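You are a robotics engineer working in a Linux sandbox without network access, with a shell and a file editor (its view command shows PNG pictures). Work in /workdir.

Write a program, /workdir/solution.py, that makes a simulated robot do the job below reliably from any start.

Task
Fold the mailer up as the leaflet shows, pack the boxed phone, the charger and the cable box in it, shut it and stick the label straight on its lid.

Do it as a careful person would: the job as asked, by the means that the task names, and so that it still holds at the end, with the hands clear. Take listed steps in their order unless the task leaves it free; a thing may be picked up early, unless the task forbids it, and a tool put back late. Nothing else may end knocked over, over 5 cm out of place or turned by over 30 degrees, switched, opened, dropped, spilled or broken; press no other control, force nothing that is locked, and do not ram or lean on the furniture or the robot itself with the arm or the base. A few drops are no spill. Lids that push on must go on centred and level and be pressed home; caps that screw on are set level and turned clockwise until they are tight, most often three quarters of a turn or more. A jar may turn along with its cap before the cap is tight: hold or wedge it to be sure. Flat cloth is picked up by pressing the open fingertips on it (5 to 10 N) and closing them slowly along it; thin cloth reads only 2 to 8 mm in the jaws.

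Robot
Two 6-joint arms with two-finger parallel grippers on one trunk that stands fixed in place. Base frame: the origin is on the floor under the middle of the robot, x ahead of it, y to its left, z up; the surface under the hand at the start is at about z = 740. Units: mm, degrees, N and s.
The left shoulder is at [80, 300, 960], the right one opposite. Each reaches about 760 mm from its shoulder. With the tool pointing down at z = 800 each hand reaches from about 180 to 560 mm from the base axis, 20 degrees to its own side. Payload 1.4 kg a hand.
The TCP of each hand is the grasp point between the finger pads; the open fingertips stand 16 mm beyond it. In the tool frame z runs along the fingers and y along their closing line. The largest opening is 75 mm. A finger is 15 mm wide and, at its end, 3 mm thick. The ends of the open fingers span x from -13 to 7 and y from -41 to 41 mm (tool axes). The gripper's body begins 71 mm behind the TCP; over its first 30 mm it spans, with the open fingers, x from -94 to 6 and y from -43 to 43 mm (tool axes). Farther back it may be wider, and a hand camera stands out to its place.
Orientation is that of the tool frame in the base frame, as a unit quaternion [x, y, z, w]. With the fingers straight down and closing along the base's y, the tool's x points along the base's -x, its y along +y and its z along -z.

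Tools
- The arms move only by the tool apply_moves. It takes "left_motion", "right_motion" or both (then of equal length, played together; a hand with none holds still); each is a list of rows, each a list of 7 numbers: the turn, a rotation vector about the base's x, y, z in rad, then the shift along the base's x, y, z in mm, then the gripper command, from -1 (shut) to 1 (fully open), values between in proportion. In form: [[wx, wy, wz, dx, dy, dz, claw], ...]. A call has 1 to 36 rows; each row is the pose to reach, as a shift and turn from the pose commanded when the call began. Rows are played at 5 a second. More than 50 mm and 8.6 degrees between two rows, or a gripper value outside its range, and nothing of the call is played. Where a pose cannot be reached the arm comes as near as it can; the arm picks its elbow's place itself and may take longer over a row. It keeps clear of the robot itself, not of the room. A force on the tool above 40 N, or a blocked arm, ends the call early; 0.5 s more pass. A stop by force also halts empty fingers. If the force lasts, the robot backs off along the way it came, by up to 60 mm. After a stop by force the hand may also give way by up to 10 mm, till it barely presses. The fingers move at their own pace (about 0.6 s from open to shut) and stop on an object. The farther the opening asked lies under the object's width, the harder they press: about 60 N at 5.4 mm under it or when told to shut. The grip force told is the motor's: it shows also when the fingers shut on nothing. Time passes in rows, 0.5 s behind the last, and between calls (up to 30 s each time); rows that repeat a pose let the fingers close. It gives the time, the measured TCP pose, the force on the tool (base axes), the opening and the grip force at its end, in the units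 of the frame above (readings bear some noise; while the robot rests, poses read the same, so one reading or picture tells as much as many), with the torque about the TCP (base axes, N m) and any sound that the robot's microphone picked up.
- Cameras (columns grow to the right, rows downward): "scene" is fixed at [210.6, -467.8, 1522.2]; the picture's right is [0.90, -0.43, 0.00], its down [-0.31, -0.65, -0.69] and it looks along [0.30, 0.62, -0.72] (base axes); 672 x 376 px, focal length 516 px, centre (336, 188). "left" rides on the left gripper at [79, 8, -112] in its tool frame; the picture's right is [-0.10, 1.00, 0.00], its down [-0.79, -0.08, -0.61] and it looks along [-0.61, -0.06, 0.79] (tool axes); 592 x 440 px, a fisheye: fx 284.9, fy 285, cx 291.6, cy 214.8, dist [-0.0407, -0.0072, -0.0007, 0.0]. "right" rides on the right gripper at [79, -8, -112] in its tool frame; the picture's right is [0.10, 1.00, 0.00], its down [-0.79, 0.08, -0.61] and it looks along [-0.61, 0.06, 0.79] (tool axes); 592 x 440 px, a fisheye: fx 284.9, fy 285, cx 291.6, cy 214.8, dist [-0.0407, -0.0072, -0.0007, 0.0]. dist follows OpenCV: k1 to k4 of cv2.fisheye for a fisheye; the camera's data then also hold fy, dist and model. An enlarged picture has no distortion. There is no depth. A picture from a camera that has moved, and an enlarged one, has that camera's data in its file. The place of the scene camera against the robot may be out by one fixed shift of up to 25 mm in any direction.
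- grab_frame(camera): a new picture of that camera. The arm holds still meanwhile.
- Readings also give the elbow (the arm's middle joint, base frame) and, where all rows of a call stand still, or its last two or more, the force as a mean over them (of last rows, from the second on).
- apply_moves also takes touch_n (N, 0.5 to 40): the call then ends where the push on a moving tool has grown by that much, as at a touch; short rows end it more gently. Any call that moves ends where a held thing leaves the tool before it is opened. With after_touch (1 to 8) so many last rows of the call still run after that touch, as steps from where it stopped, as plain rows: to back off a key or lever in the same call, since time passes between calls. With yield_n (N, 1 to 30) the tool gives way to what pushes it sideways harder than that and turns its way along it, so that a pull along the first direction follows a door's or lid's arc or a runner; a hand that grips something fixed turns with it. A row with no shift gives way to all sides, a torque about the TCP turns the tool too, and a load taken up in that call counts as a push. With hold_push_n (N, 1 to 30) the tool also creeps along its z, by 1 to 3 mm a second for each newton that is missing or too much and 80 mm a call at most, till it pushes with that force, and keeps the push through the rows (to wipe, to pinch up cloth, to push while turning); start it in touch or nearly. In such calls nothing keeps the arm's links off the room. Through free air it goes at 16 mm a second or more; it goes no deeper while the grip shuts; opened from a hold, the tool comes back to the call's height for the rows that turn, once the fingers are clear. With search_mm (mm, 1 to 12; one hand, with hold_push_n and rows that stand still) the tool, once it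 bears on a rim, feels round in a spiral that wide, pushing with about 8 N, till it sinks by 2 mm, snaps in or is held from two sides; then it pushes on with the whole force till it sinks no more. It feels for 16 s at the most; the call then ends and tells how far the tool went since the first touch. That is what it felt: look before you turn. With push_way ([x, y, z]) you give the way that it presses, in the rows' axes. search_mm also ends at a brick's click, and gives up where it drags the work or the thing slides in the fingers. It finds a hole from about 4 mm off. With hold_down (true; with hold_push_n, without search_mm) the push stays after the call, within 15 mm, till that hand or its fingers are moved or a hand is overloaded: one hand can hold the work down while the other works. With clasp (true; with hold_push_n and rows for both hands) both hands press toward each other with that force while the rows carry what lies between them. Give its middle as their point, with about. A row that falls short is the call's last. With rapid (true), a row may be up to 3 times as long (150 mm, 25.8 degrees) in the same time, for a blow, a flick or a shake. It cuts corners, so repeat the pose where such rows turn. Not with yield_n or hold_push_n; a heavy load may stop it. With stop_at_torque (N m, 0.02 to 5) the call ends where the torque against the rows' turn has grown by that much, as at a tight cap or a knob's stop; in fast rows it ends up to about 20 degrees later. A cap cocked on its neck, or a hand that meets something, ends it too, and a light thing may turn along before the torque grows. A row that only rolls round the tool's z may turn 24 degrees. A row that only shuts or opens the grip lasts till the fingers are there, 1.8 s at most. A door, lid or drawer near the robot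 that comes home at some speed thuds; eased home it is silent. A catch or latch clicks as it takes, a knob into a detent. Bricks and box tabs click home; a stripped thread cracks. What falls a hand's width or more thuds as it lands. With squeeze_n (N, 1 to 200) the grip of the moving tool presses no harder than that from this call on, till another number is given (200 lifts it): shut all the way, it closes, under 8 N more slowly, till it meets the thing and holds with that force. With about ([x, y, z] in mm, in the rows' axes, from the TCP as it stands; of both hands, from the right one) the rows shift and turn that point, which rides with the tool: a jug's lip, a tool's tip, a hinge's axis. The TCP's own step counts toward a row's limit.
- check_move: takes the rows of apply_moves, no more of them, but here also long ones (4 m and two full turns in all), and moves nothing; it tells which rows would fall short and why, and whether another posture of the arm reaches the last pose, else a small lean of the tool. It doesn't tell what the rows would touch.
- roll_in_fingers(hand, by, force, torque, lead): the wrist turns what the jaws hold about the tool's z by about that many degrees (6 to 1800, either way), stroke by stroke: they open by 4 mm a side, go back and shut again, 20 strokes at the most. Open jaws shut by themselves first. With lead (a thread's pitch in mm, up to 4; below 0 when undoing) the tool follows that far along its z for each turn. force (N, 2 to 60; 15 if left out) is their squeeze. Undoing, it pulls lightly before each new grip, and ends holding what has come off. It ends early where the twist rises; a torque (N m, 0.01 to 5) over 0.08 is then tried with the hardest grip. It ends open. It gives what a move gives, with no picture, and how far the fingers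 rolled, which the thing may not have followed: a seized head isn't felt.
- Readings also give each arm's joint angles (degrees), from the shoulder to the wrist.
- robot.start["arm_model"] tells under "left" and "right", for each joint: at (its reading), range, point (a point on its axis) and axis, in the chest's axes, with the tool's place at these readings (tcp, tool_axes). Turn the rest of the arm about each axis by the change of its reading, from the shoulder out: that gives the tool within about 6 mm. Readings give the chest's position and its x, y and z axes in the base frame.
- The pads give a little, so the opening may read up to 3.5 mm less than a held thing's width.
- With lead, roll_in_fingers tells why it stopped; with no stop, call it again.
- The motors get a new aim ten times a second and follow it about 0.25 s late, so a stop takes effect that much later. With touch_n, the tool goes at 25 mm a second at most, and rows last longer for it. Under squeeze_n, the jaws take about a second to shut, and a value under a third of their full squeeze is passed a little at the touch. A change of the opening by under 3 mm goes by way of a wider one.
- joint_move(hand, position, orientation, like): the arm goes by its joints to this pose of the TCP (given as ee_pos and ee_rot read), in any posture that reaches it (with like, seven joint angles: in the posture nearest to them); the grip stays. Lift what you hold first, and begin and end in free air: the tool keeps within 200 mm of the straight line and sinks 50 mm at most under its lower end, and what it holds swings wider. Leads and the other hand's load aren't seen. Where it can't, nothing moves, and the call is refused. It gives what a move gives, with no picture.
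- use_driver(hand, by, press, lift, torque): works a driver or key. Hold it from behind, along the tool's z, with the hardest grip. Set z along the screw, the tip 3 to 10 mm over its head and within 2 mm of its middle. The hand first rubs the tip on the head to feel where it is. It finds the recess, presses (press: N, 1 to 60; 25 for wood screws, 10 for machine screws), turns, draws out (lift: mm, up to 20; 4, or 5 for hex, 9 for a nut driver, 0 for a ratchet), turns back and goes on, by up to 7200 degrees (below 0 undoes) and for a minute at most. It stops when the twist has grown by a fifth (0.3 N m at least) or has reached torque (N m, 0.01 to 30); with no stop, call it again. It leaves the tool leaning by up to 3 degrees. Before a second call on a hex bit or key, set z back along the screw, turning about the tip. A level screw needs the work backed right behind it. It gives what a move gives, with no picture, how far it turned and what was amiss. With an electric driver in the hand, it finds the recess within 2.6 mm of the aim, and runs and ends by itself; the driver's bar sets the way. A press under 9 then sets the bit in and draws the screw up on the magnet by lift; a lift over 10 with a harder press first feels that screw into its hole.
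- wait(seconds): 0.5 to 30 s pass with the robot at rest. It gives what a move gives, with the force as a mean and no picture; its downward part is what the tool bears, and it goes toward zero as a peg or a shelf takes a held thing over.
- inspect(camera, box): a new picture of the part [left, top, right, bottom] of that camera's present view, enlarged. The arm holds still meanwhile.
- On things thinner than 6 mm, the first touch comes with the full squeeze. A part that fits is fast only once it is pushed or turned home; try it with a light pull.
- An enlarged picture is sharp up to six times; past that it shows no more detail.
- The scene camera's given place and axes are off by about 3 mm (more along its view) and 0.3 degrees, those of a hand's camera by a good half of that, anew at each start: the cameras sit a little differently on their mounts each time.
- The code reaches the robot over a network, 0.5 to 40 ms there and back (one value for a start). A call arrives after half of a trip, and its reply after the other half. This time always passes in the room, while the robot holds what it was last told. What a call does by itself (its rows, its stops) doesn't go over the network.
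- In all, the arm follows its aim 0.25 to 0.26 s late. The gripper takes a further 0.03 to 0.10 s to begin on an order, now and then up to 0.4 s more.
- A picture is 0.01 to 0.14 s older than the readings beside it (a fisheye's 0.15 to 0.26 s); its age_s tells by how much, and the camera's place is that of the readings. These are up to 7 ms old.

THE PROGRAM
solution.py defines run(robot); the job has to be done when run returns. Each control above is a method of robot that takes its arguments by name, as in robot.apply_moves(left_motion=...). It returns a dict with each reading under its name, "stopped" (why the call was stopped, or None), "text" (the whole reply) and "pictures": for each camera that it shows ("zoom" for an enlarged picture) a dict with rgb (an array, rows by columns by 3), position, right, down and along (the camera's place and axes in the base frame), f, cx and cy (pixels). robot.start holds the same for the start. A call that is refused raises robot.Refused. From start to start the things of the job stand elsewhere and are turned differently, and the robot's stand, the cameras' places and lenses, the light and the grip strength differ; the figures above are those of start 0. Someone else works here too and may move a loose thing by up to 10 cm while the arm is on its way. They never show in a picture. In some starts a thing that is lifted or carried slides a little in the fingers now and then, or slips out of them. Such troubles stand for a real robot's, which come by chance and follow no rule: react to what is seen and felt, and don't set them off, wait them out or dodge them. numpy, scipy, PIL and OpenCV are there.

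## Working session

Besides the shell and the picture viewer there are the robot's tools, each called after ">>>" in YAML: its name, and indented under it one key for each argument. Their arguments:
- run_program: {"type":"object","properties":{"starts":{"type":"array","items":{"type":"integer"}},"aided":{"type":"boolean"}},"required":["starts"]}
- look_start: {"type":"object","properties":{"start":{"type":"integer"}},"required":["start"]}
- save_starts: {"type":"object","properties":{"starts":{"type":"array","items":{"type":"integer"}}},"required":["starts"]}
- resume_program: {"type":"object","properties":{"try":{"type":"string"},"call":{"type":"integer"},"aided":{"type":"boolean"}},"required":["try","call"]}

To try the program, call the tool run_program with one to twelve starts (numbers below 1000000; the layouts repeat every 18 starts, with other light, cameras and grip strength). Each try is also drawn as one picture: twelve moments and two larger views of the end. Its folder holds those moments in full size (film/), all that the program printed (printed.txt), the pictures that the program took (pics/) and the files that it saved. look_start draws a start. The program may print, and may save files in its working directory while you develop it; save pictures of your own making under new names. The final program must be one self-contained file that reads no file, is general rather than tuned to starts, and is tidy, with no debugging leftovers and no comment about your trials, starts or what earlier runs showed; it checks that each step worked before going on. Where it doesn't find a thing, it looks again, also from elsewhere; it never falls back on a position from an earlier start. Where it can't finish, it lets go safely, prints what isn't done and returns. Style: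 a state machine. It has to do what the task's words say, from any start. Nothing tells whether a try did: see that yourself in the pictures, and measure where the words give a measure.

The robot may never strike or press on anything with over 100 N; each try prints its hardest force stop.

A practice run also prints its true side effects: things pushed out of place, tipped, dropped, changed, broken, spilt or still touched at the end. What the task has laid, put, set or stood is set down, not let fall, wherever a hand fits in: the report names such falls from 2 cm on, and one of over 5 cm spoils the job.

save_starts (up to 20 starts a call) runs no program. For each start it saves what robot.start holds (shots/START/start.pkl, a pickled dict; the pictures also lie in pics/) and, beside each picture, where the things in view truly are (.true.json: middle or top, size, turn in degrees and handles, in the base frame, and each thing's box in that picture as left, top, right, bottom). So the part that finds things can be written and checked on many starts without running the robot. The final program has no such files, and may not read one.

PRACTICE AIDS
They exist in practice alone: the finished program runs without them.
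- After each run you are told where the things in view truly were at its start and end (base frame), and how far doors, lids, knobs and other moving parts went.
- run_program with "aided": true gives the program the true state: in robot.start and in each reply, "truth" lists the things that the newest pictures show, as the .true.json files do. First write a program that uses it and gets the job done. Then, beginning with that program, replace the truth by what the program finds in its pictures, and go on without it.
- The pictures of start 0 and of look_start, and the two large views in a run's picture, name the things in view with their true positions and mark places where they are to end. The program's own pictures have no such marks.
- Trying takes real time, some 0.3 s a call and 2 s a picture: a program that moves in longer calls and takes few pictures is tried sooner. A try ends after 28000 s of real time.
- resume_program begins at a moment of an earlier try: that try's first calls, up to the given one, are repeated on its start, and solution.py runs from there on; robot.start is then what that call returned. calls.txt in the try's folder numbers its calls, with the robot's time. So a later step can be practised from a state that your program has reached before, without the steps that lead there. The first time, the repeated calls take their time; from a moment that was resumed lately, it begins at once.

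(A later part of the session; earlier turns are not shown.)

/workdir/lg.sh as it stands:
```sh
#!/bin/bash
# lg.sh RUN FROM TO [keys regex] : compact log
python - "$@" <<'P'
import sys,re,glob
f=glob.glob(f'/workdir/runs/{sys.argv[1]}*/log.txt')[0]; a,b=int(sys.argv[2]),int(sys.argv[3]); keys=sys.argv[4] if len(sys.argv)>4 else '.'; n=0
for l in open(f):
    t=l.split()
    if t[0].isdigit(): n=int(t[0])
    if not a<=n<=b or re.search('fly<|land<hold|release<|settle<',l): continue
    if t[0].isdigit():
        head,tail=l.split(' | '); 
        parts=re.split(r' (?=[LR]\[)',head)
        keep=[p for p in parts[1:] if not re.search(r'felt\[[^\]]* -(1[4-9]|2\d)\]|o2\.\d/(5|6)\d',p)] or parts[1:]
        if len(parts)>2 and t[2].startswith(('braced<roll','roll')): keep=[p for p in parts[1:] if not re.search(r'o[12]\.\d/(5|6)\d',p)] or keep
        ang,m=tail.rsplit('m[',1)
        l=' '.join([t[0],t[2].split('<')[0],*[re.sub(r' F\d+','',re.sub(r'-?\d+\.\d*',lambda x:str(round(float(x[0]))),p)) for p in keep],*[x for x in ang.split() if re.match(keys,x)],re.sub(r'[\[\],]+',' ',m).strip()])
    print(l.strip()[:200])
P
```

```bash
cd /workdir; for s in 4 7 9; do echo "== $s"; n=$(grep -n " roll<\| roll " runs/090_start$s/log.txt | head -1 | cut -d: -f2 | cut -d' ' -f1); ./lg.sh 090_start$s $((n-8)) $((n+22)) '(outer|top|inner|back|front=|.e[LR])' | cut -c1-190 | sed 's/felt//; s/outer/o/g; s/inner/i/g; s/top/t/g; s/front/F/; s/back/B/'| head -34; done
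```

```text
== 4
245 braced R[89 64 38] e[1 -4 -2] [-2 0 0] beR=90 F=86 feL=-5 feR=87 B=91 351  -2 -90  0
247 braced R[120 58 62] e[1 -1 0 ] [0 0 0] F=86 beR=90 feL=-5 feR=87 B=82 351  -2 -90  0
track 250  393/458 d[1 1 -0]
track 252  264/347 d[1 0 -1]
253 roll L[-57 -61 44] e[-4 3 2] [4 1 -6] o2/51 F=86 feL=-7 oL=7 tL=3 B=82 feR=87 beL=-11 350  7 -90  11
254 roll R[196 -26 30] e[1 0 0] [0 0 0] F=86 feL=-8 oL=7 tL=3 B=82 feR=87 350  7 -90  11
255 roll L[-40 -64 31] e[3 0 0] [0 1 -11] o2/51 iR=8 F=87 tR=9 feL=-6 oR=18 feR=86 beR=90 B=82 348  -3 -90  0
256 braced R[172 -25 68] e[0 2 2] [-1 0 0] iR=9 F=87 tR=10 feL=-6 oR=39 feR=86 beR=90 B=82 348  -3 -90  0
257 braced R[148 -25 89] e[1 1 1] [-2 0 -2] iR=7 F=87 tR=8 feL=-6 oR=55 feR=86 beR=90 B=82 348  -3 -90  0
258 braced R[122 -25 100] e[0 2 2] [-1 0 -2] iR=6 F=87 tR=7 feL=-6 feR=87 oR=71 beR=90 B=82 348  -3 -90  0
259 braced R[98 -25 102] e[0 2 0] [-1 0 -1] iR=5 F=87 tR=6 feL=-6 feR=89 oR=85 beR=90 B=82 348  -3 -90  0
260 braced R[86 -25 96] e[2 1 0] [-1 0 -1] o10/0 iR=11 F=87 tR=13 feL=-6 feR=90 oR=90 beR=90 B=82 348  -3 -90  0
261 braced R[83 -26 85] e[-1 0 2] [0 0 -4] o40/0 iR=14 tR=39 F=87 feR=90 feL=-6 oR=90 beR=90 B=82 348  -3 -90  0
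262 braced R[82 -26 69] e[-5 0 2] [1 1 -4] o62/0 tR=64 iR=13 F=87 feR=90 oR=90 feL=-6 beR=90 B=82 348  -3 -90  0
263 braced R[81 -27 55] e[-4 0 1] [1 0 -3] o60/0 tR=70 iR=32 feR=90 oR=90 F=87 feL=-6 beR=90 B=82 348  -3 -90  0
264 braced R[85 -28 42] e[1 -2 0] [0 0 -2] o52/0 tR=78 feR=90 iR=48 oR=90 F=87 beR=90 feL=-6 B=83 348  -3 -90  0
265 braced R[84 -26 26] e[-1 1 -3] [1 0 0] o46/1 feR=90 iR=55 oR=90 tR=87 F=87 beR=90 feL=-6 B=84 348  -3 -90  0
266 braced R[86 -26 14] e[0 1 -2] [1 0 -1] o40/0 feR=90 iR=64 oR=90 tR=90 F=87 beR=90 feL=-6 B=84 348  -3 -90  0
269 braced R[88 -24 16] e[-1 2 -1] [1 0 1] o22/1 feR=89 iR=94 oR=89 tR=73 F=87 beR=89 feL=-6 B=84 348  -3 -89  0
269 braced R[88 -24 16] e[-1 2 -1] [1 0 1] o22/1 feR=89 iR=94 oR=89 tR=73 F=87 beR=89 feL=-6 B=84 348  -3 -89  0
270 lock R[93 -23 16] e[0 4 -5] [0 -1 3] o8/51 feR=90 iR=110 oR=90 tR=70 F=87 beR=90 feL=-6 B=84 349  -3 -89  0
271 lock R[94 -26 21] e[1 1 0] [0 0 0] o9/32 feR=90 iR=111 oR=90 tR=69 F=87 beR=90 feL=-6 B=84 349  -4 -89  0
272 lock L[-39 -63 31] e[4 1 0] [0 1 -9] o2/52 R[95 -26 19 ] e[2 0 -2 ] felt[0 -1 -27] o9/32 feR=90 iR=111 oR=90 tR=69 F=86 beR=90 feL=-6 B=84 349  -4 -89  0
273 lock R[94 -25 21] e[1 1 0] [0 0 0] o9/32 feR=90 iR=111 oR=90 tR=69 F=86 beR=90 feL=-6 B=84 349  -4 -89  0
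274 lock R[94 -25 22] e[1 1 1] [0 0 -1] o9/19 feR=90 iR=110 oR=90 tR=70 F=86 beR=90 feL=-6 B=84 349  -4 -89  0
TEXT 275 ['heard: click, click']
275 lock L[-39 -63 31] e[4 1 0] [0 0 -9] o2/51 R[96 -29 18] e[3 -2 -3] felt[0 -1 -25] o9/19 feR=90 iR=100 oR=90 tR=80 F=86 beR=90 feL=-6 B=84 349  -4 -89  0
== 7
275 braced L[-87 63 33] e[0 -5 -2] [1 -2 0] beL=94 F=87 feL=87 B=90 385  29 -91  0
277 braced L[-120 62 57] e[0 0 -1] [0 0 0] F=87 beL=94 feL=87 B=80 385  29 -91  0
track 280  419/481 d[-1 -4 -2]
track 282  310/339 d[-1 -6 -1]
283 roll R[54 -61 47] e[3 0 4] [-1 0 -1] o2/55 F=86 oR=2 B=80 tR=6 feL=87 385  22 -91  10
284 roll L[-195 -13 29] e[0 -2 -1] [0 0 0] F=86 oR=2 B=80 feL=87 tR=6 beL=94 385  22 -91  9
285 roll R[40 -63 30] e[-1 -2 -1] [0 0 -10] o2/56 iL=8 F=88 tL=9 oL=17 feL=87 beL=94 B=79 385  29 -93  0
286 braced L[-171 -10 66] e[1 0 0] [0 -1 1] iL=8 F=89 tL=9 oL=37 feL=87 beL=94 B=79 385  29 -93  1
287 braced L[-146 -11 87] e[1 0 -1] [0 -1 1] iL=7 F=88 tL=8 oL=56 feL=87 beL=94 B=79 385  29 -93  0
288 braced L[-121 -11 98 ] e[1 0 0 ] [0 0 1] iL=6 F=88 tL=7 oL=71 feL=88 beL=94 B=79 385  29 -93  0
289 braced L[-96 -11 102] e[2 0 1] [0 0 0] iL=6 F=88 tL=6 oL=86 feL=89 beL=94 B=79 385  29 -93  0
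290 braced L[-82 -9 99 ] e[2 1 3] [1 0 -1] o9/0 iL=12 F=88 tL=13 oL=90 feL=90 beL=94 B=79 385  29 -93  0
291 braced L[-79 -10 85] e[4 0 4] [0 0 -2] o40/0 iL=13 tL=37 F=88 oL=90 feL=90 beL=94 B=79 385  29 -93  0
292 braced L[-82 -10 68] e[5 1 1] [-1 0 -2] o62/0 iL=12 tL=69 F=88 oL=86 feL=89 beL=94 B=79 385  29 -93  0
293 braced L[-79 -10 58] e[6 0 4] [-1 0 -4] o60/1 tL=78 iL=18 F=88 oL=87 feL=89 beL=102 B=80 385  29 -93  0
294 braced L[-78 -12 47 ] e[6 -1 5 ] [-1 1 -5] o53/1 tL=57 iL=55 oL=88 feL=89 F=88 beL=101 B=80 385  29 -93  0
295 braced L[-84 -12 25] e[1 -2 -4] [-1 0 0] o46/0 iL=73 oL=88 feL=89 tL=70 F=88 beL=89 B=81 385  29 -93  0
296 braced L[-84 -12 16] e[2 -1 0] [-1 0 -2] o40/0 iL=82 oL=88 feL=89 tL=71 F=88 beL=89 B=81 385  29 -93  0
297 braced L[-86 -11 15] e[3 0 -2] [0 0 1] o22/1 iL=95 oL=89 feL=89 tL=70 F=88 beL=89 B=81 385  29 -93  0
298 lock L[-92 -10 16] e[2 1 -5] [0 0 3] o8/54 iL=111 oL=90 feL=90 tL=69 F=88 beL=90 B=82 385  29 -93  0
299 lock L[-92 -10 19] e[1 1 -2] [0 0 2] o9/29 iL=114 oL=90 feL=90 tL=66 F=88 beL=90 B=82 385  29 -93  0
300 lock L[-93 -10 16] e[0 1 -6] [0 -1 -25] o9/28 R[40 -63 30] e[-2 -2 -1] felt[0 0 -9] o2/55 iL=114 oL=90 feL=90 tL=66 F=88 beL=90 B=82 385  29 -92  0
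301 lock L[-92 -10 18] e[0 1 -3] [0 0 2] o9/29 iL=114 oL=90 feL=90 tL=66 F=88 beL=90 B=82 385  29 -93  0
302 lock L[-92 -9 20 ] e[0 1 -1 ] [0 0 0] o9/27 iL=108 oL=90 feL=90 tL=72 F=88 beL=90 B=83 385  30 -92  0
303 lock L[-93 -11 17] e[0 0 -4] [0 -1 -25] o9/28 R[39 -63 30] e[-2 -2 -1] felt[0 0 -9] o2/55 iL=108 oL=90 feL=90 tL=72 F=88 beL=90 B=83 385  30 -92  0
304 lock L[-92 -10 20] e[1 1 -1] [0 -1 1] o9/27 iL=108 oL=90 feL=90 tL=72 F=88 beL=90 B=83 385  30 -92  0
305 lock L[-92 -10 22] e[1 1 1] [0 0 0] o9/37 iL=112 oL=90 feL=90 tL=68 F=88 beL=90 B=83 385  30 -92  0
== 9
244 braced L[-84 60 35] e[0 -3 -4] [0 -1 0] beL=95 F=87 feR=-5 feL=81 B=92 392  58 -91  0
246 braced L[-118 76 64] e[0 4 -1] [-1 0 1] F=87 beL=95 feR=-5 feL=81 B=80 392  58 -91  0
track 249  462/500 d[1 -0 4]
track 251  303/336 d[-0 -2 5]
252 roll R[56 -60 45] e[3 2 2] [-2 0 -3] o2/54 F=86 feR=-5 oR=4 B=80 tR=5 feL=81 beR=-6 390  49 -90  10
253 roll L[-197 -25 29] e[-2 -1 -1] [1 1 0] F=86 feR=-5 oR=4 feL=81 B=80 tR=5 beR=-6 390  49 -90  10
254 roll R[40 -61 31] e[-3 1 0 ] [1 1 -11] o2/54 iL=8 F=87 tL=9 feR=-5 oL=18 feL=81 B=80 beL=95 390  59 -91  0
255 braced L[-173 -22 66] e[-1 2 0] [1 0 0] iL=9 F=87 tL=10 feR=-5 oL=37 feL=82 beL=95 B=80 390  59 -91  0
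256 braced L[-148 -24 86] e[-1 0 -2] [1 0 0] iL=7 F=87 tL=8 feR=-5 oL=55 feL=85 beL=95 B=80 390  59 -91  0
257 braced L[-123 -22 98] e[-1 2 0] [1 0 0] iL=6 F=87 tL=7 feR=-5 feL=87 oL=71 beL=95 B=80 390  59 -91  0
258 braced L[-97 -23 101] e[1 1 0] [0 0 0] iL=5 F=87 tL=6 feR=-5 feL=89 oL=86 beL=95 B=80 390  59 -91  0
259 braced L[-84 -22 98] e[0 1 2] [1 0 -3] o10/0 iL=12 F=87 tL=14 feR=-5 feL=90 oL=90 beL=95 B=80 390  59 -91  0
260 braced L[-80 -22 84] e[4 1 2 ] [0 0 -3] o40/1 iL=13 tL=40 F=87 feL=90 feR=-5 oL=90 beL=95 B=80 390  59 -91  0
261 braced L[-83 -23 66] e[4 1 -1] [-1 0 -1] o62/0 tL=73 iL=12 F=87 feL=89 oL=86 feR=-5 beL=95 B=80 390  59 -91  0
262 braced L[-77 -23 57 ] e[8 0 3 ] [-2 0 -4] o60/1 tL=78 iL=17 feL=90 F=87 oL=90 feR=-5 beL=109 B=81 390  59 -91  0
263 braced L[-78 -25 46] e[6 -1 4] [-1 1 -4] o52/0 tL=56 iL=58 feL=90 oL=90 F=87 beL=105 feR=-5 B=81 390  59 -91  0
264 braced L[-83 -27 24] e[2 -3 -5] [-1 0 1] o46/1 feL=89 iL=71 oL=88 tL=73 F=87 beL=89 feR=-5 B=81 390  59 -91  0
265 braced L[-85 -24 14] e[1 0 -2] [-1 0 -1] o40/1 feL=89 iL=81 oL=88 tL=72 F=87 beL=89 feR=-5 B=81 390  59 -91  0
266 braced L[-88 -24 14] e[1 0 -3] [0 0 2] o22/1 feL=89 iL=94 oL=89 tL=72 F=87 beL=89 feR=-5 B=82 390  59 -91  0
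267 lock L[-93 -22 14] e[0 1 -7] [0 0 4] o8/54 feL=90 oL=90 iL=112 tL=68 F=87 beL=90 feR=-5 B=82 390  59 -91  0
268 lock L[-93 -24 17] e[0 0 -4] [0 0 2] o9/19 feL=90 iL=113 oL=90 tL=67 F=88 beL=90 feR=-5 B=82 390  59 -91  0
269 lock L[-94 -26 14] e[-1 -2 -7] [0 0 -23] o9/19 R[40 -61 30] e[-3 1 0 ] felt[0 1 -10] o2/54 feL=90 iL=112 oL=90 tL=68 F=87 beL=90 feR=-5 B=82 390  59 -91  0
270 lock L[-93 -24 16] e[0 0 -4] [-1 0 3] o9/20 feL=90 iL=112 oL=90 tL=68 F=87 beL=90 feR=-5 B=83 390  59 -91  0
271 lock L[-94 -25 18] e[-1 -1 -3] [0 0 2] o9/7 feL=90 iL=113 oL=90 tL=67 F=88 beL=90 feR=-5 B=82 390  59 -91  0
272 lock L[-94 -25 7] e[-1 -2 -14] [0 -1 -19] o9/7 R[40 -61 31] e[-3 1 0] felt[0 1 -10] o2/54 feL=90 oL=90 iL=111 tL=69 F=87 beL=90 feR=-5 B=83 389  59 -91  0
273 lock L[-93 -25 10] e[0 -1 -11] [-1 0 6] o9/7 feL=90 oL=90 iL=111 tL=69 F=88 beL=90 feR=-5 B=83 390  60 -91  1
274 lock L[-94 -24 15 ] e[-1 0 -6 ] [0 0 3] o9/16 feL=90 oL=90 iL=113 tL=67 F=88 beL=90 feR=-5 B=83 390  60 -91  1
```

```bash
cd /workdir; for s in 1 3 10 12 14 16; do echo "== $s"; grep -v "^  track\|^look:" runs/090_start$s/out.txt | cut -c1-190 | head -22; done
```

```text
== 1
survey:  m84,510,-60 d[-2 2 -7]   CK21 t19 c3
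  slide 84,510,-60 for [  42  482 -112] -> 59,483,-48 #31 d[-2 2 -7] 
  slide 59,483,-48 for [  -3  455 -130] -> 11,430,-84 #41 d[-1 1 -7] 
  slide 11,430,-84 for [ -10  461 -151] -> -1,479,-120 #52 d[-2 -2 -8] 
  slide -1,479,-120 for [  -3  462 -128] -> 0,466,-121 #62 d[-1 -3 -9] 
lift_flap: flap=24 m0,465,-113 d[-2 -1 -10]   CK89 t215 c68
raise_back: flap=31 back=66 m0,465,-113 d[-2 -1 -10] flap:36!31  CK115 t270 c73
  slide 0,465,-113 for [-92 374 -78] -> -90,387,-64 #125 d[-1 0 -8] 
lift_front: flap=31 back=63 front=14 m-88,394,-62 d[-2 -0 -9]   CK156 t362 c79
crimp_back: the move fell short
crimp_back: lid=-14 flap=2 back=118 front=14 m-89,395,-63 d[-1 1 -10] lid:9!-14 flap:30!2 back:96!118  CK177 t396 c82
raise_front: the mailer is not where or as it should be
raise_front: wingL=-51 lid=52 beL=-32 flap=4 back=94 topR=4 front=15 m-50,353,-132 d[-1 -0 -8] wingL:0!-51 lid:40!52 beL:-0!-32 flap:23!4  CK183 t425 c99
raise_front: there is no place with room for this
raise_front: wingL=-51 wingR=-5 lid=31 beL=-32 flap=16 back=77 front=15 m-14,298,-178 d[-37 55 38] wingL:0!-51 wingR:0!-5 lid:40!31 beL:-0!-32 flap:23!16 back:95!77  CK189 t447 c114
raise_front: wingL=-55 wingR=-4 lid=28 beL=-32 flap=16 back=71 front=15 m-2,310,-198 d[-49 43 58] wingL:0!-55 lid:40!28 beL:-0!-32 flap:23!16 back:95!71  CK193 t452 c116
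== 3
survey:  m-132,318,62 d[-1 -2 -1]   CK21 t19 c3
STOPPED 44 stopped in row 5 (right hand): the held thing left the tool; the commanded pose is now the measured one
lift_flap: flap=22 m-133,320,61 d[0 -4 -3]   CK52 t81 c8
raise_back: back=65 flap=26 m-133,320,62 d[-1 -4 -5]   CK78 t136 c13
  slide -133,320,62 for [-94 391  12] -> -93,399,14 #88 d[-0 -5 -4] 
lift_front: back=64 flap=24 front=15 m-92,396,14 d[-1 -6 -5]   CK117 t218 c18
crimp_back: the move fell short
crimp_back: wingR=-26 back=113 lid=-8 front=15 m-87,404,14 d[-0 -5 -6] wingR:0!-26 back:102!113 lid:11!-8 flap:24!1  CK137 t264 c24
raise_front: the mailer is not where or as it should be
raise_front: wingR=-26 back=142 lid=8 flap=2 feR=6 front=15 beL=-12 m-159,405,85 d[72 -6 -77] wingR:0!-26 back:102!142 flap:24!2 feR:0!6 beL:-0!-12  CK143 t294 c42
raise_front: wingR=-26 back=142 lid=7 flap=2 feR=6 front=15 beL=-13 m-159,405,84 d[72 -6 -76] wingR:0!-26 back:102!142 flap:24!2 feR:0!6 beL:-0!-13  CK147 t301 c44
raise_front: beR=-11 wingR=-26 outerR=9 back=101 lid=2 flap=9 feR=6 front=13 m-151,418,85 d[64 -19 -77] beR:-0!-11 wingR:0!-26 outerR:0!9 lid:11!2 flap:24!9 feR:0!6  CK153 t310 c46
== 10
survey:  m-91,359,-2 d[-1 1 -3]   CK21 t19 c3
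  slide -91,359,-2 for [-122  315   -5] -> -119,307,3 #31 d[-0 -0 -4] 
lift_flap: flap=26 m-119,308,2 d[-0 -1 -5]   CK61 t103 c13
raise_back: back=67 flap=30 m-119,308,2 d[-0 -1 -5]   CK87 t158 c19
  slide -119,308,2 for [-89 382  -3] -> -88,387,1 #97 d[-1 -2 -6] 
lift_front: front=13 back=65 flap=28 m-89,383,0 d[-1 -1 -6]   CK126 t246 c24
crimp_back: front=13 beR=-5 beL=-5 back=82 lid=-13 flap=10 m-90,397,0 d[-0 -3 -8] beL:-12!-5  CK149 t300 c28
raise_front: front=83 beR=-5 beL=-5 back=81 lid=-13 flap=10 m-90,398,1 d[-1 -1 -7]   CK176 t355 c34
make_side R: outerR=5 feR=89 topR=24 front=83 beR=86 beL=-4 back=75 lid=-14 flap=10 m-90,401,-2 d[-1 -2 -6] feR:73!89 topR:-2!24 innerR:22!-1  CK281 t556 c57
  slide -90,401,-2 for [-91 384  -8] -> -90,393,-3 #292 d[-1 -1 -3] feR:73!89 topR:-1!24 innerR:21!-1
  slide -90,393,-3 for [-91 377  -6] -> -91,389,-1 #303 d[-1 -1 -6] feR:74!89 topR:-0!24 innerR:19!-1
crimp_back: outerR=5 feR=89 topR=24 front=80 beR=87 beL=-4 back=74 lid=2 flap=15 m-110,358,16 d[-0 -1 -7] feR:74!89 topR:-0!24 innerR:20!-1 beR:-12!87 back:62!74  CK325 t659 c71
  slide -110,358,16 for [-90 387   9] -> -89,393,9 #336 d[-2 -1 -6] feR:76!89 topR:1!24 innerR:18!-1 beR:-12!87
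crimp_back: the right arm cannot reach [513. -71. 983.]
crimp_back: outerR=6 innerL=2 feR=89 topR=24 topL=2 front=76 outerL=2 beR=87 beL=-4 back=86 lid=2 flap=14 m-108,363,19 d[18 29 -17] feR:76!89 topR:1!24 innerR:18!-1 beR:-12!87 back:69!86  CK
crimp_back: outerR=6 innerL=2 feR=89 topR=24 topL=2 front=76 outerL=2 beR=87 beL=-4 back=86 lid=2 flap=13 m-99,365,-8 d[9 27 10] feR:76!89 topR:1!24 innerR:18!-1 beR:-12!87 back:69!86  CK363
crimp_back: outerR=6 innerL=2 feR=89 topR=24 topL=2 front=76 outerL=2 beR=87 beL=-4 back=72 lid=2 flap=13 m-98,365,-8 d[8 27 10] feR:76!89 topR:1!24 innerR:18!-1 beR:-12!87  CK367 t757 c91
crimp_back: outerR=6 innerL=2 feR=88 topR=24 topL=2 front=91 outerL=3 beR=87 beL=-4 back=51 flap=2 m-170,431,122 d[80 -39 -120] feR:76!88 topR:1!24 front:74!91 innerR:18!-1 beR:-12!87 back:6
== 12
survey:  m-84,263,167 d[-2 8 -3]   CK21 t20 c3
STOPPED 40 stopped in row 12 (left hand): the arm was blocked; the commanded pose is now the measured one
lift_flap: the move was stopped in row 12 (left hand): the arm was blocked; the commanded pose is now the measured one
lift_flap: flap=26 m-84,264,168 d[-2 8 -4]   CK47 t80 c10
raise_back: the move fell short
raise_back: flap=26 m-84,264,168 d[-2 7 -4]   CK54 t94 c16
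STOPPED 62 stopped in row 5 (left hand): the force on the tool passed its limit at 40 N (the readings are from after the stop); the commanded pose is now the measured one
raise_back: the move was stopped in row 5 (left hand): the force on the tool passed its limit at 40 N (the readings are from after the stop); the commanded pose is now the measured one
raise_back: flap=26 m-84,264,168 d[-2 7 -5]   CK71 t122 c22
raise_back: the move fell short
raise_back: flap=26 m-84,264,168 d[-2 7 -5]   CK80 t136 c27
raise_back: flap=24 m-85,238,172 d[-2 8 -4]   CK106 t190 c34
  slide -85,238,172 for [-87 276 153] -> -81,268,146 #117 d[-2 7 -5] 
  slide -81,268,146 for [-83 290 141] -> -78,287,140 #128 d[-2 6 -6] 
raise_back: back=64 flap=27 m-78,287,140 d[-2 7 -6]   CK156 t315 c51
  slide -78,287,140 for [-90 384  89] -> -88,376,100 #166 d[-2 6 -9] 
lift_front: back=62 front=14 flap=25 m-87,374,101 d[-2 5 -9]   CK197 t404 c55
crimp_back: beL=-9 beR=-9 back=83 lid=-14 front=14 flap=11 m-87,373,100 d[-2 4 -10]   CK220 t459 c58
raise_front: beL=-9 beR=-8 back=83 lid=-14 front=82 flap=11 m-88,374,100 d[-2 5 -10]   CK251 t517 c62
STOPPED 298 stopped in row 5 (right hand): the force on the tool passed its limit at 40 N (the readings are from after the stop); the commanded pose is now the measured one
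make_side R: the move was stopped in row 5 (right hand): the force on the tool passed its limit at 40 N (the readings are from after the stop); the commanded pose is now the measured one
== 14
survey:  m14,352,-63 d[1 -12 9]   CK21 t19 c3
  slide 14,352,-63 for [  5 355 -54] -> 6,368,-68 #31 d[0 -12 8] 
STOPPED 52 stopped in row 5 (left hand): the held thing left the tool; the commanded pose is now the measured one
lift_flap: flap=24 m6,366,-65 d[0 -13 8]   CK60 t102 c13
raise_back: flap=30 back=65 m6,366,-65 d[0 -14 8]   CK87 t155 c19
  slide 6,366,-65 for [-94 382 -12] -> -95,374,-14 #97 d[1 -15 8] 
lift_front: front=17 flap=30 back=59 m-94,374,-15 d[1 -13 9]   CK130 t258 c24
crimp_back: front=17 flap=13 back=82 beL=-8 lid=-16 beR=-8 m-93,379,-17 d[1 -14 9]   CK155 t314 c28
raise_front: front=84 flap=13 back=82 beL=-8 lid=-16 beR=-8 m-94,380,-17 d[1 -13 9]   CK181 t364 c30
  slide -94,380,-17 for [-93 382  -8] -> -94,397,-15 #192 d[1 -14 9] 
make_side R: front=84 flap=13 back=82 beL=-8 feR=90 lid=-19 beR=87 outerR=52 topR=38 innerR=70 m-93,398,-9 d[1 -13 10] beR:95!87 topR:75!38 innerR:30!70  CK284 t571 c60
STOPPED 308 stopped in row 11 (right hand): the held thing left the tool; the commanded pose is now the measured one
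STOPPED 313 stopped in row 10 (right hand): the held thing left the tool; the commanded pose is now the measured one
make_side R: front=81 outerL=2 topL=3 flap=13 back=80 beL=-8 feR=89 lid=-18 beR=86 outerR=53 topR=15 innerR=80 m-94,404,-15 d[2 -16 16] front:87!81 beR:95!86 outerR:90!53 topR:80!15 innerR:1
make_side R: front=81 outerL=2 topL=3 flap=13 back=80 beL=-8 feR=89 lid=-18 beR=86 outerR=33 innerR=80 m-129,433,-33 d[37 -45 34] front:87!81 beR:95!86 outerR:90!33 topR:80!1 innerR:100!80  
make_side R: front=81 outerL=2 topL=3 flap=13 back=80 beL=-8 feR=89 lid=-18 beR=86 outerR=33 innerR=79 m-129,433,-33 d[37 -45 34] front:87!81 beR:95!86 outerR:90!33 topR:80!1 innerR:100!79  
make_side R: front=81 outerL=2 topL=3 flap=13 back=80 beL=-8 feR=89 lid=-18 beR=86 outerR=38 topR=6 innerR=80 m-115,435,-9 d[23 -47 10] front:87!81 beR:95!86 outerR:90!38 topR:80!6 innerR:10
make_side R: front=81 outerL=2 topL=3 flap=13 back=80 beL=-8 feR=89 lid=-18 beR=86 outerR=38 topR=6 innerR=79 m-114,435,-9 d[22 -47 10] front:87!81 beR:95!86 outerR:90!38 topR:80!6 innerR:10
== 16
survey:  m-100,467,133 d[-0 5 -5]   CK21 t19 c3
  slide -100,467,133 for [-180  487  203] -> -124,449,115 #31 d[0 5 -5] 
  slide -124,449,115 for [-174  469  200] -> -159,432,224 #42 d[-0 4 -6] 
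  slide -159,432,224 for [-179  481  203] -> -169,442,215 #52 d[-0 4 -6] 
lift_flap: flap=18 m-170,440,223 d[-0 5 -6]   CK83 t158 c23
  slide -170,440,223 for [-170  445  202] -> -167,434,208 #93 d[-1 5 -5] 
raise_back: back=65 lid=4 flap=25 m-166,435,208 d[-0 5 -6]   CK119 t247 c39
  slide -166,435,208 for [-86 380  67] -> -116,435,132 #129 d[-1 4 -5] 
  slide -116,435,132 for [-87 394  67] -> -106,423,100 #139 d[-1 3 -5] 
  slide -106,423,100 for [-87 381  50] -> -106,423,100 #139 d[-1 3 -5] 
lift_front: the mailer cannot be slid from where it is
lift_front: back=64 lid=4 flap=22 m-106,423,100 d[-1 3 -5]   CK143 t291 c44
  slide -106,423,100 for [-87 381  50] -> -106,423,100 #143 d[-1 3 -5] 
lift_front: the mailer cannot be slid from where it is
lift_front: back=64 lid=4 flap=22 m-106,423,100 d[-1 3 -5]   CK147 t296 c46
  slide -106,423,100 for [-87 381  50] -> -106,423,100 #147 d[-1 3 -5] 
lift_front: the mailer cannot be slid from where it is
lift_front: back=64 lid=4 flap=22 m-106,423,100 d[-1 3 -5]   CK151 t301 c48
  slide -106,423,100 for [-87 381  50] -> -106,423,100 #151 d[-1 3 -5] 
lift_front: the mailer cannot be slid from where it is
lift_front: back=64 lid=4 flap=22 m-106,423,100 d[-1 3 -5]   CK155 t306 c50
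  slide -106,423,100 for [-87 381  50] -> -106,423,100 #155 d[-1 3 -5] 
```

```bash
cd /workdir
grep -h "^TEXT\|^STOPPED" runs/090_start*/log.txt | grep -v "left the tool\|heard" | cut -c1-330 | head -30; cat src/e_rig.py
```

```text
TEXT 77 ["right hand out of reach, approached as far as the arm can: row 12 (row 12: the arm would meet the robot's body; short by 17.0 mm and 4.0 degrees)"]
TEXT 78 ["right hand out of reach, approached as far as the arm can: row 1 (row 1: the arm would meet the robot's body; short by 6.0 mm and 1.0 degrees)"]
TEXT 79 ["right hand out of reach, approached as far as the arm can: row 1 (row 1: the arm would meet the robot's body; short by 21.0 mm and 1.0 degrees)"]
TEXT 80 ["right hand out of reach, approached as far as the arm can: row 1 (row 1: the arm would meet the robot's body; short by 18.0 mm and 0.0 degrees)"]
TEXT 81 ["right hand out of reach, approached as far as the arm can: row 1 (row 1: the arm would meet the robot's body; short by 18.0 mm and 0.0 degrees)"]
TEXT 90 ["right hand out of reach, approached as far as the arm can: row 10 (row 10: the arm would meet the robot's body; short by 4.0 mm and 1.0 degrees)"]
TEXT 170 ['left hand out of reach, approached as far as the arm can: row 8 (row 8: the arm would meet the other arm; short by 20.0 mm and 0.0 degrees)']
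TEXT 173 ['left hand out of reach, approached as far as the arm can: row 1 (row 1: the arm would meet the other arm; short by 5.0 mm and 1.0 degrees)']
TEXT 174 ['left hand out of reach, approached as far as the arm can: row 1 (row 1: the arm would meet the other arm; short by 8.0 mm and 4.0 degrees)']
TEXT 50 ["right hand out of reach, approached as far as the arm can: row 3 (row 3: the arm would meet the robot's body; short by 18.0 mm and 0.0 degrees)"]
TEXT 57 ["right hand out of reach, approached as far as the arm can: row 3 (row 3: the arm would meet the robot's body; short by 8.0 mm and 0.0 degrees)"]
TEXT 58 ["right hand out of reach, approached as far as the arm can: row 1 (row 1: the arm would meet the robot's body; short by 5.0 mm and 0.0 degrees)"]
TEXT 59 ["right hand out of reach, approached as far as the arm can: row 2 (row 2: the arm would meet the robot's body; short by 4.0 mm and 0.0 degrees)"]
TEXT 74 ["right hand out of reach, approached as far as the arm can: row 4 (row 4: the arm would meet the robot's body; short by 18.0 mm and 0.0 degrees)"]
TEXT 75 ["right hand out of reach, approached as far as the arm can: row 1 (row 1: the arm would meet the robot's body; short by 7.0 mm and 1.0 degrees)"]
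TEXT 83 ["right hand out of reach, approached as far as the arm can: row 3 (row 3: the arm would meet the robot's body; short by 4.0 mm and 0.0 degrees)"]
TEXT 84 ["right hand out of reach, approached as far as the arm can: row 1 (row 1: the arm would meet the robot's body; short by 5.0 mm and 0.0 degrees)"]
TEXT 85 ["right hand out of reach, approached as far as the arm can: row 3 (row 3: the arm would meet the robot's body; short by 5.0 mm and 0.0 degrees)"]
TEXT 47 ['left hand out of reach, approached as far as the arm can: row 9 (row 9: the arm would meet the other arm; short by 13.0 mm and 4.0 degrees)']
TEXT 130 ['right hand out of reach, approached as far as the arm can: row 8 (row 8: the arm would meet the other arm; short by 27.0 mm and 2.0 degrees)']
TEXT 133 ['the right forearm leant on something, up to 10 N']
TEXT 53 ["left hand out of reach, approached as far as the arm can: row 12 (row 12: the arm would meet the robot's body; short by 11.0 mm and 3.0 degrees)"]

# ---------------------------------------------------------------- moving and looking

class Trouble(Exception):
    """A step did not go as planned."""


class OutOfReach(Trouble):
    """An arm does not get to a pose."""


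class Stop:
    """A pose on a hand's way, with the opening of its fingers and the force and torque (N mm) at their tip.
    shape gives the hinge angles that will have changed by then, touch the panels and things that it may touch."""

    def __init__(self, T, grip=0.0, press=(0, 0, 0), shape=None, touch=(), torque=(0, 0, 0)):
        self.T, self.grip, self.shape, self.touch = T, grip, shape or {}, touch
        self.press, self.torque = vec(*press), vec(*torque)

    @property
    def load(self):
        """What the press and the torque do, in N m, over a radian of turn and a degree's worth of shift."""
        return np.concatenate([self.torque, np.degrees(self.press)]) / 1000


def shifted(stop, by, grip=None):
    """The stop without its press, moved by a vector, or by so many millimetres back along the fingers."""
    shift = by if np.ndim(by) else -by * stop.T[:3, 2]
    return Stop(pose(stop.T[:3, 3] + shift, stop.T[:3, :3]), stop.grip if grip is None else grip, shape=stop.shape, touch=stop.touch)


def tip_at(p, R, tip=TIP):
    """Tool pose with orientation R that puts the tool point tip at p."""
    return pose(p - R @ tip, R)


class Rig:
    """Moves the hands to true poses, making up for the joints' offsets and friction, and takes the pictures."""

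    MOST_LEAD = 112.0                                       # of a command over the fingertip; with more, the arm counts as blocked

    def __init__(self, robot):
        self.robot = robot
        self.arms = {hand: Arm(robot.start, hand) for hand in HANDS}
        self.world = World(self.arms)
        self.goal = {hand: None for hand in HANDS}
        self.heard = ""
        self.busy = set()                                   # hands that hold or press something
        self.boxes = {"crossbar": CROSSBAR}                 # what stands about: its pose and half size
        self.clutter = []                                   # things of unknown shape: their top, a map of the distance from them
        self.known = collections.defaultdict(list)          # what searches for ways have found before
        self.rng = np.random.default_rng(0)

    def here(self, hand):
        return self.goal[hand] or Stop(self.world.tool(hand), self.arms[hand].grip)

    def posture(self, hand, stops=None):
        stops = stops or [Stop(self.world.tool(hand), self.arms[hand].opening)]
        return Posture(self.arms[hand], self.arms[hand].solve(np.array([s.T for s in stops])), [s.grip for s in stops])

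    def commanded(self, hand, stops):
        """The postures that the robot is told to take for these stops. It keeps these clear of itself, not the true ones."""
        return Posture(self.arms[hand], np.array([self.aim(hand, stop)[1] for stop in stops]), [stop.grip for stop in stops])

    def aim(self, hand, stop):
        """True joint angles at a stop, and their command: less the offsets, plus what the weight and the press take."""
        arm = self.arms[hand]
        q = arm.solve(stop.T)
        lead = 0
        if stop.load.any():
            J = arm.jacobian(q, apply(stop.T, TIP))
            lead = np.degrees(stop.load @ J / STIFFNESS)
            lead *= self.MOST_LEAD / max(np.linalg.norm(J[3:] @ lead), self.MOST_LEAD)
        return q, q - self.world.offset(hand) + SAG + lead

    def rate(self, hand, stops, clouds):
        """Cost of a way for a hand, by its margins to the joints' limits and to all but the other arm; its posture.
        clouds keeps the mailer's shapes from one call to the next."""
        posture = self.posture(hand, stops)
        cost = shortfall(self.arms[hand].margin(posture.q - self.world.offset(hand)), 3, 15)
        cost += PROHIBITIVE * (np.abs(np.diff(posture.q, axis=0)) > 100).any()
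        if cost >= PROHIBITIVE:
            return cost + 3 * PROHIBITIVE, posture
        cost += shortfall(posture.from_table(self.world.table), 4, 10)
        for name, box in self.boxes.items():
            clear = [name not in stop.touch for stop in stops]
            if any(clear):
                cost += shortfall(posture.from_box(*box)[clear], 6, 25)
        cost += sum(shortfall(posture.from_clutter(*layer), 5, 25) for layer in self.clutter)
        if cost >= PROHIBITIVE:
            return cost + PROHIBITIVE, posture
        gaps = []
        for k, stop in enumerate(stops):
            key = tuple(sorted(stop.shape.items())), tuple(stop.touch)
            if key not in clouds:
                clouds[key] = card_cloud(self.world.frames(**stop.shape), stop.touch)
            gaps.append(posture.from_cloud(clouds[key], slice(k, k + 1)))
        return cost + shortfall(gaps, -3, 10), posture

    def make_room(self, hand, stops):
        """Take the other hand aside if it is in the way of these stops, unless it is at work."""
        other = OTHER[hand]
        if other not in self.busy and self.posture(hand, stops).from_arm(self.posture(other)).min() < 25:
            self.park(other)

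    def withdraw(self, hand, length):
        """Take a hand back along its fingers, as far of this length as it gets."""
        for share in (1, 0.6, 0.3):
            with contextlib.suppress(OutOfReach):
                return self.go(hand, [shifted(self.here(hand), share * length)], 90)

    def park(self, hand):
        self.fly(hand, Stop(pose((320, 290 * SIDE[hand], 930), DOWN), self.arms[hand].grip))

    def travel(self, hand, stops):
        """Take a hand to the first of its stops, with room for all of them."""
        self.make_room(hand, stops)
        self.fly(hand, stops[0])

    def fly(self, hand, stop, speed=260.0):
        """Take a hand through free air to a stop, round whatever is in the way."""
        arm, other = self.arms[hand], self.posture(OTHER[hand])
        told = Posture(self.arms[OTHER[hand]], self.arms[OTHER[hand]].command, other.opening[0])
        cloud, offset = card_cloud(self.world.frames()), self.world.offset(hand)
        start, goal, opening = arm.solve(self.here(hand).T), arm.solve(stop.T), max(stop.grip, arm.grip)
        if np.abs(goal - start).max() < 0.2 and stop.grip == arm.grip:
            return

        def room(q):
            posture = Posture(arm, q, opening)
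            gaps = [posture.from_box(*box) for box in self.boxes.values()] + [posture.from_clutter(*layer) for layer in self.clutter]
            gaps += [posture.from_arm(other), Posture(arm, q - offset, opening).from_arm(told) - 20]
            return np.array([*gaps, posture.from_table(self.world.table, True), posture.from_cloud(cloud)]), posture
        at_ends, ends = room(np.array([start, goal]))

        def between(a, b, step):
            P = Posture(arm, np.array([a, (a + b) / 2, b]), opening).points
            length = np.linalg.norm(np.diff(P, axis=0), axis=-1).sum(0).max()
            return np.linspace(a, b, int(max(length / step, np.abs(b - a).max() / 7)) + 2)[1:]

        def free(a, b):
            q = between(a, b, 14)
            for part in (q[1::4], np.delete(q, np.s_[1::4], 0)):
                if len(part):
                    gaps, posture = room(part)
                    away = np.linalg.norm(posture.T[:, None, :3, 3] - ends.T[:, :3, 3], axis=-1)
                    if (gaps < np.minimum((at_ends[:, None] - 2 + 0.15 * away).min(-1), 22)).any():
                        return False
            return True
        low, high = np.maximum(arm.low, (-90, -60, 30, -90, 20, -120)) + offset + 4, np.minimum(arm.high, 160) + offset - 4
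        path = find_path(start, goal, free, low, high, self.rng)
        if path is None:
            raise Trouble(f"there is no free way for the {hand} hand")
        q = np.concatenate([between(a, b, speed / 5) for a, b in zip([start] + path, path)])
        poses = arm.forward(q)
        kept = min(np.sum(np.maximum.accumulate(np.linalg.norm(poses[:, :3, 3] - ends.T[0, :3, 3], axis=1)) < 70), len(q) - 1)
        self.follow({hand: [Stop(T, arm.grip if k < kept else stop.grip) for k, T in enumerate(poses)]}, 1 + 2 * (len(q) - kept < 3))
        if arm.checks < 4:
            arm.checks += 1
            arm.command = arm.command + (arm.q + SAG + FRICTION * arm.way - arm.command) / arm.checks

    def densify(self, hand, stops, speed):
        """The stops joined by straight lines of the fingertip, in steps of one row."""
        rows, last = [], self.here(hand)
        for stop in stops:
            A, B = last.T @ pose(TIP), stop.T @ pose(TIP)
            distance, angle = gap(A, B)
            needs = distance * 5 / speed, angle / 7, abs(stop.grip - last.grip) / 20, np.linalg.norm(stop.press - last.press) / 2.6
            count = max(1, int(np.ceil(max(needs) - 0.05)))
            for f in np.arange(1, count + 1) / count:
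                rows.append(Stop(blend(A, B, f) @ pose(-TIP), last.grip + (stop.grip - last.grip) * f,
                                 last.press + (stop.press - last.press) * f, torque=last.torque + (stop.torque - last.torque) * f))
            last = stop
        return rows

    def commands(self, hand, rows):
        """Joint commands for the rows: ahead of the wanted angles by the friction, and by what the press takes."""
        arm, offset = self.arms[hand], self.world.offset(hand)
        way, q, out = arm.way.copy(), self.world.true_joints(hand, arm.q, arm.way), []
        if self.goal[hand] is not None and self.goal[hand].load.any():
            q = arm.solve(self.goal[hand].T)
        turned_at = q.copy()
        for row in rows:
            q, command = self.aim(hand, row)
            if arm.margin(q - offset) < -2:
                raise OutOfReach(f"the {hand} arm cannot reach {row.T[:3, 3].round()}")
            moving = np.abs(q - turned_at) > 0.12
            way = np.where(moving, np.sign(q - turned_at), way)
            turned_at = np.where(moving, q, turned_at)
            out.append((np.clip(command + (FRICTION + LASH) * way, arm.low + 0.3, arm.high - 0.3), row.grip, way))
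        return out

    def move(self, speed=150.0, hold=1, **stops):
        """Take each hand named through its stops, at speed mm a second."""
        self.follow({hand: self.densify(hand, way, speed) for hand, way in stops.items()}, hold)

    def go(self, hand, stops, speed=100.0, hold=1, **options):
        self.follow({hand: self.densify(hand, stops, speed)}, hold, **options)

    def follow(self, rows, hold=1, **options):
        plans = {hand: self.commands(hand, rows[hand]) for hand in rows}
        for hand in rows:
            self.goal[hand] = rows[hand][-1]
        self.play(plans, hold, **options)

    def give(self, hand):
        """How far the joints give, in degrees, under a newton at the fingertip; how far the tip goes for a degree."""
        arm = self.arms[hand]
        J = arm.jacobian(arm.q, apply(arm.reading, TIP))[3:]
        return np.degrees(np.degrees(J.T) / 1000 / STIFFNESS[:, None]), J

    def felt(self, hand):
        """The force with which the fingertip presses, from how far the joints trail their command."""
        arm, doubt = self.arms[hand], vec(0.15, 0.35, 0.35, 0.25, 0.2, 0.2)
        trail = arm.command - arm.q - SAG - FRICTION * arm.way
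        return np.linalg.lstsq(self.give(hand)[0] / doubt[:, None], trail / doubt, rcond=None)[0]

    def force_for(self, hand, shift):
        """The force that moves the fingertip so far."""
        give, J = self.give(hand)
        return np.linalg.solve(J @ give + 0.3 * np.eye(3), shift)

    def settle(self, hand, tolerance=1.2, tries=4):
        """Creep, joint by joint, until the fingertip is where the last move aimed it. Returns how far off it stays."""
        arm, goal = self.arms[hand], self.goal[hand].T
        for attempt in range(tries + 1):
            now = self.world.tool(hand)
            error = np.concatenate([turn_of(goal[:3, :3] @ now[:3, :3].T), apply(goal, TIP) - apply(now, TIP)])
            if np.linalg.norm(error[3:]) < tolerance or attempt == tries:
                return np.linalg.norm(error[3:])
            weights = vec(0.5, 0.5, 0.5, 1, 1, 1)
            J = arm.jacobian(arm.q, apply(now, TIP)) * weights[:, None]
            best = None
            for flips in itertools.product((1, -1), repeat=6):
                way = np.where(arm.way == 0, 1, arm.way) * flips
                step, miss = nnls(np.vstack([J * way, 0.3 * np.eye(6)]), np.concatenate([error * weights, np.zeros(6)]))
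                cost = miss + 0.5 * FRICTION @ (np.array(flips) < 0)
                if best is None or cost < best[0]:
                    best = cost, step * way
            step = np.where(np.abs(best[1]) > 0.02, best[1], 0)
            way = np.where(step == 0, arm.way, np.sign(step))
            command = np.where(way == arm.way, arm.command, arm.q + SAG + FRICTION * way) + step
            self.play({hand: [(command, arm.grip, way)]}, 1)

    def play(self, plans, hold=1, **options):
        """Send joint commands (angles, opening, way of each joint) as rows of poses, split where a row is too long."""
        length = max(map(len, plans.values())) + hold
        plans = {hand: plan + plan[-1:] * (length - len(plan)) for hand, plan in plans.items()}
        last = {hand: self.arms[hand].command for hand in plans}
        rows = []
        for k in range(length):
            count = 1
            for hand, plan in plans.items():
                distance, angle = gap(self.arms[hand].forward(last[hand]), self.arms[hand].forward(plan[k][0]))
                count = max(count, int(max(distance / 47, angle / 8.1)) + 1)
            for f in np.arange(1, count + 1) / count:
                rows.append({hand: (last[hand] + (plan[k][0] - last[hand]) * f, *plan[k][1:]) for hand, plan in plans.items()})
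            last = {hand: plan[k][0] for hand, plan in plans.items()}
        for first in range(0, len(rows), 36):
            self.send(rows[first:first + 36], options)

    def send(self, rows, options):
        motions = {}
        for hand in rows[0]:
            arm = self.arms[hand]
            start = arm.forward(arm.command)
            motions[hand + "_motion"] = []
            for row in rows:
                T = arm.forward(row[hand][0])
                step = [*np.radians(turn_of(T[:3, :3] @ start[:3, :3].T)), *(T[:3, 3] - start[:3, 3])]
                motions[hand + "_motion"].append([float(x) for x in (*step, np.clip(row[hand][1] / 37.5 - 1, -1, 1))])
        reply = self.robot.apply_moves(**motions, **options)
        self.take(reply)
        missed, goals = [float(mm) for mm in re.findall(r"short by ([\d.]+) mm", reply["text"])], dict(self.goal)
        short = max(missed, default=0) > 15
        for hand, (command, grip, way) in rows[-1].items():
            arm = self.arms[hand]
            arm.command, arm.grip, arm.way, arm.checks = command, grip, way, 0 if missed else arm.checks
            if short:
                arm.command, self.goal[hand] = arm.q + SAG + FRICTION * way, None
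        if reply["stopped"]:                        # which makes both arms forget their commands
            self.take(self.robot.wait(seconds=0.5))
            kept = {hand: [(arm.command, arm.grip, arm.way)] for hand, arm in self.arms.items() if hand in self.busy}
            for hand, arm in self.arms.items():
                arm.command, arm.checks, self.goal[hand] = arm.q.copy(), 0, None
            if "left the tool" in reply["stopped"] and not any(self.arms[hand].load for hand in rows[0]):
                left = rows[min(int(re.search(r"row (\d+)", reply["stopped"])[1]), len(rows)) - 1:]
                self.goal = {hand: goals[hand] if hand in kept or hand in rows[0] else None for hand in HANDS}
                return self.play(kept | {hand: [row[hand] for row in left] for hand in rows[0]}, 0, **options)
            raise Trouble(f"the move was {reply['stopped']}")
        if short:
            raise OutOfReach("the move fell short")

    def take(self, reply):
        for hand, arm in self.arms.items():
            before = arm.q
            arm.read(reply)
            if np.abs(arm.q - before).max() > 0.25:
                self.world.drift(hand, np.linalg.norm(arm.q - before))
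        self.heard += " ".join(line for line in reply["text"].splitlines() if "sound" in line or "heard" in line)

    def view(self, camera, pic=None):
        """A picture of a camera, with the places of both grippers and arms as that camera's own data have them."""
        pic = pic or self.robot.grab_frame(camera=camera)["pictures"][camera]
        world = self.world
        if camera == "scene":
            D = inverse(twist(world.x[World.SCENE], pic["position"]))
        else:
            D = self.arms[camera].reading @ inverse(world.tool(camera))
        hands = [(D @ world.tool(hand), self.arms[hand].opening) for hand in HANDS]
        balls = [(apply(D, centre), radius) for hand in HANDS if hand != camera
                 for centre, radius in zip(self.posture(hand).balls[0], BALL_SIZE)]
        goods = [self.boxes[name] for name in GOODS if name in self.boxes]
        goods += [(world.tool(hand) @ arm.load[0], arm.load[1]) for hand, arm in self.arms.items() if arm.load]
        if camera == "scene":
            return View(camera, pic, hands, balls, goods=goods)
        arm = self.arms[camera]
        view = View(camera, pic, hands, balls, arm.q.copy(), arm.way.copy(), goods)
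        if arm.opening < 0.4 and camera not in self.busy and len(world.tip_marks[camera]) < 9:
            world.tip_marks[camera] += [mark for mark in [view.tip_mark(arm.reading)] if mark is not None]
        return view

    def close_up(self, centre, radius):
        """An enlarged picture of the scene camera round a point."""
        pic = self.robot.start["pictures"]["scene"]
        height, width = pic["rgb"].shape[:2]
        half = min(pic["f"] * radius / np.linalg.norm(centre - pic["position"]), height / 2) * vec(width / height, 1)
        middle = np.clip(project(centre, pic)[0], half, vec(width, height) - half)
        reply = self.robot.inspect(camera="scene", box=[int(x) for x in (*(middle - half), *(middle + half))])
        return self.view("scene", reply["pictures"]["zoom"])
```

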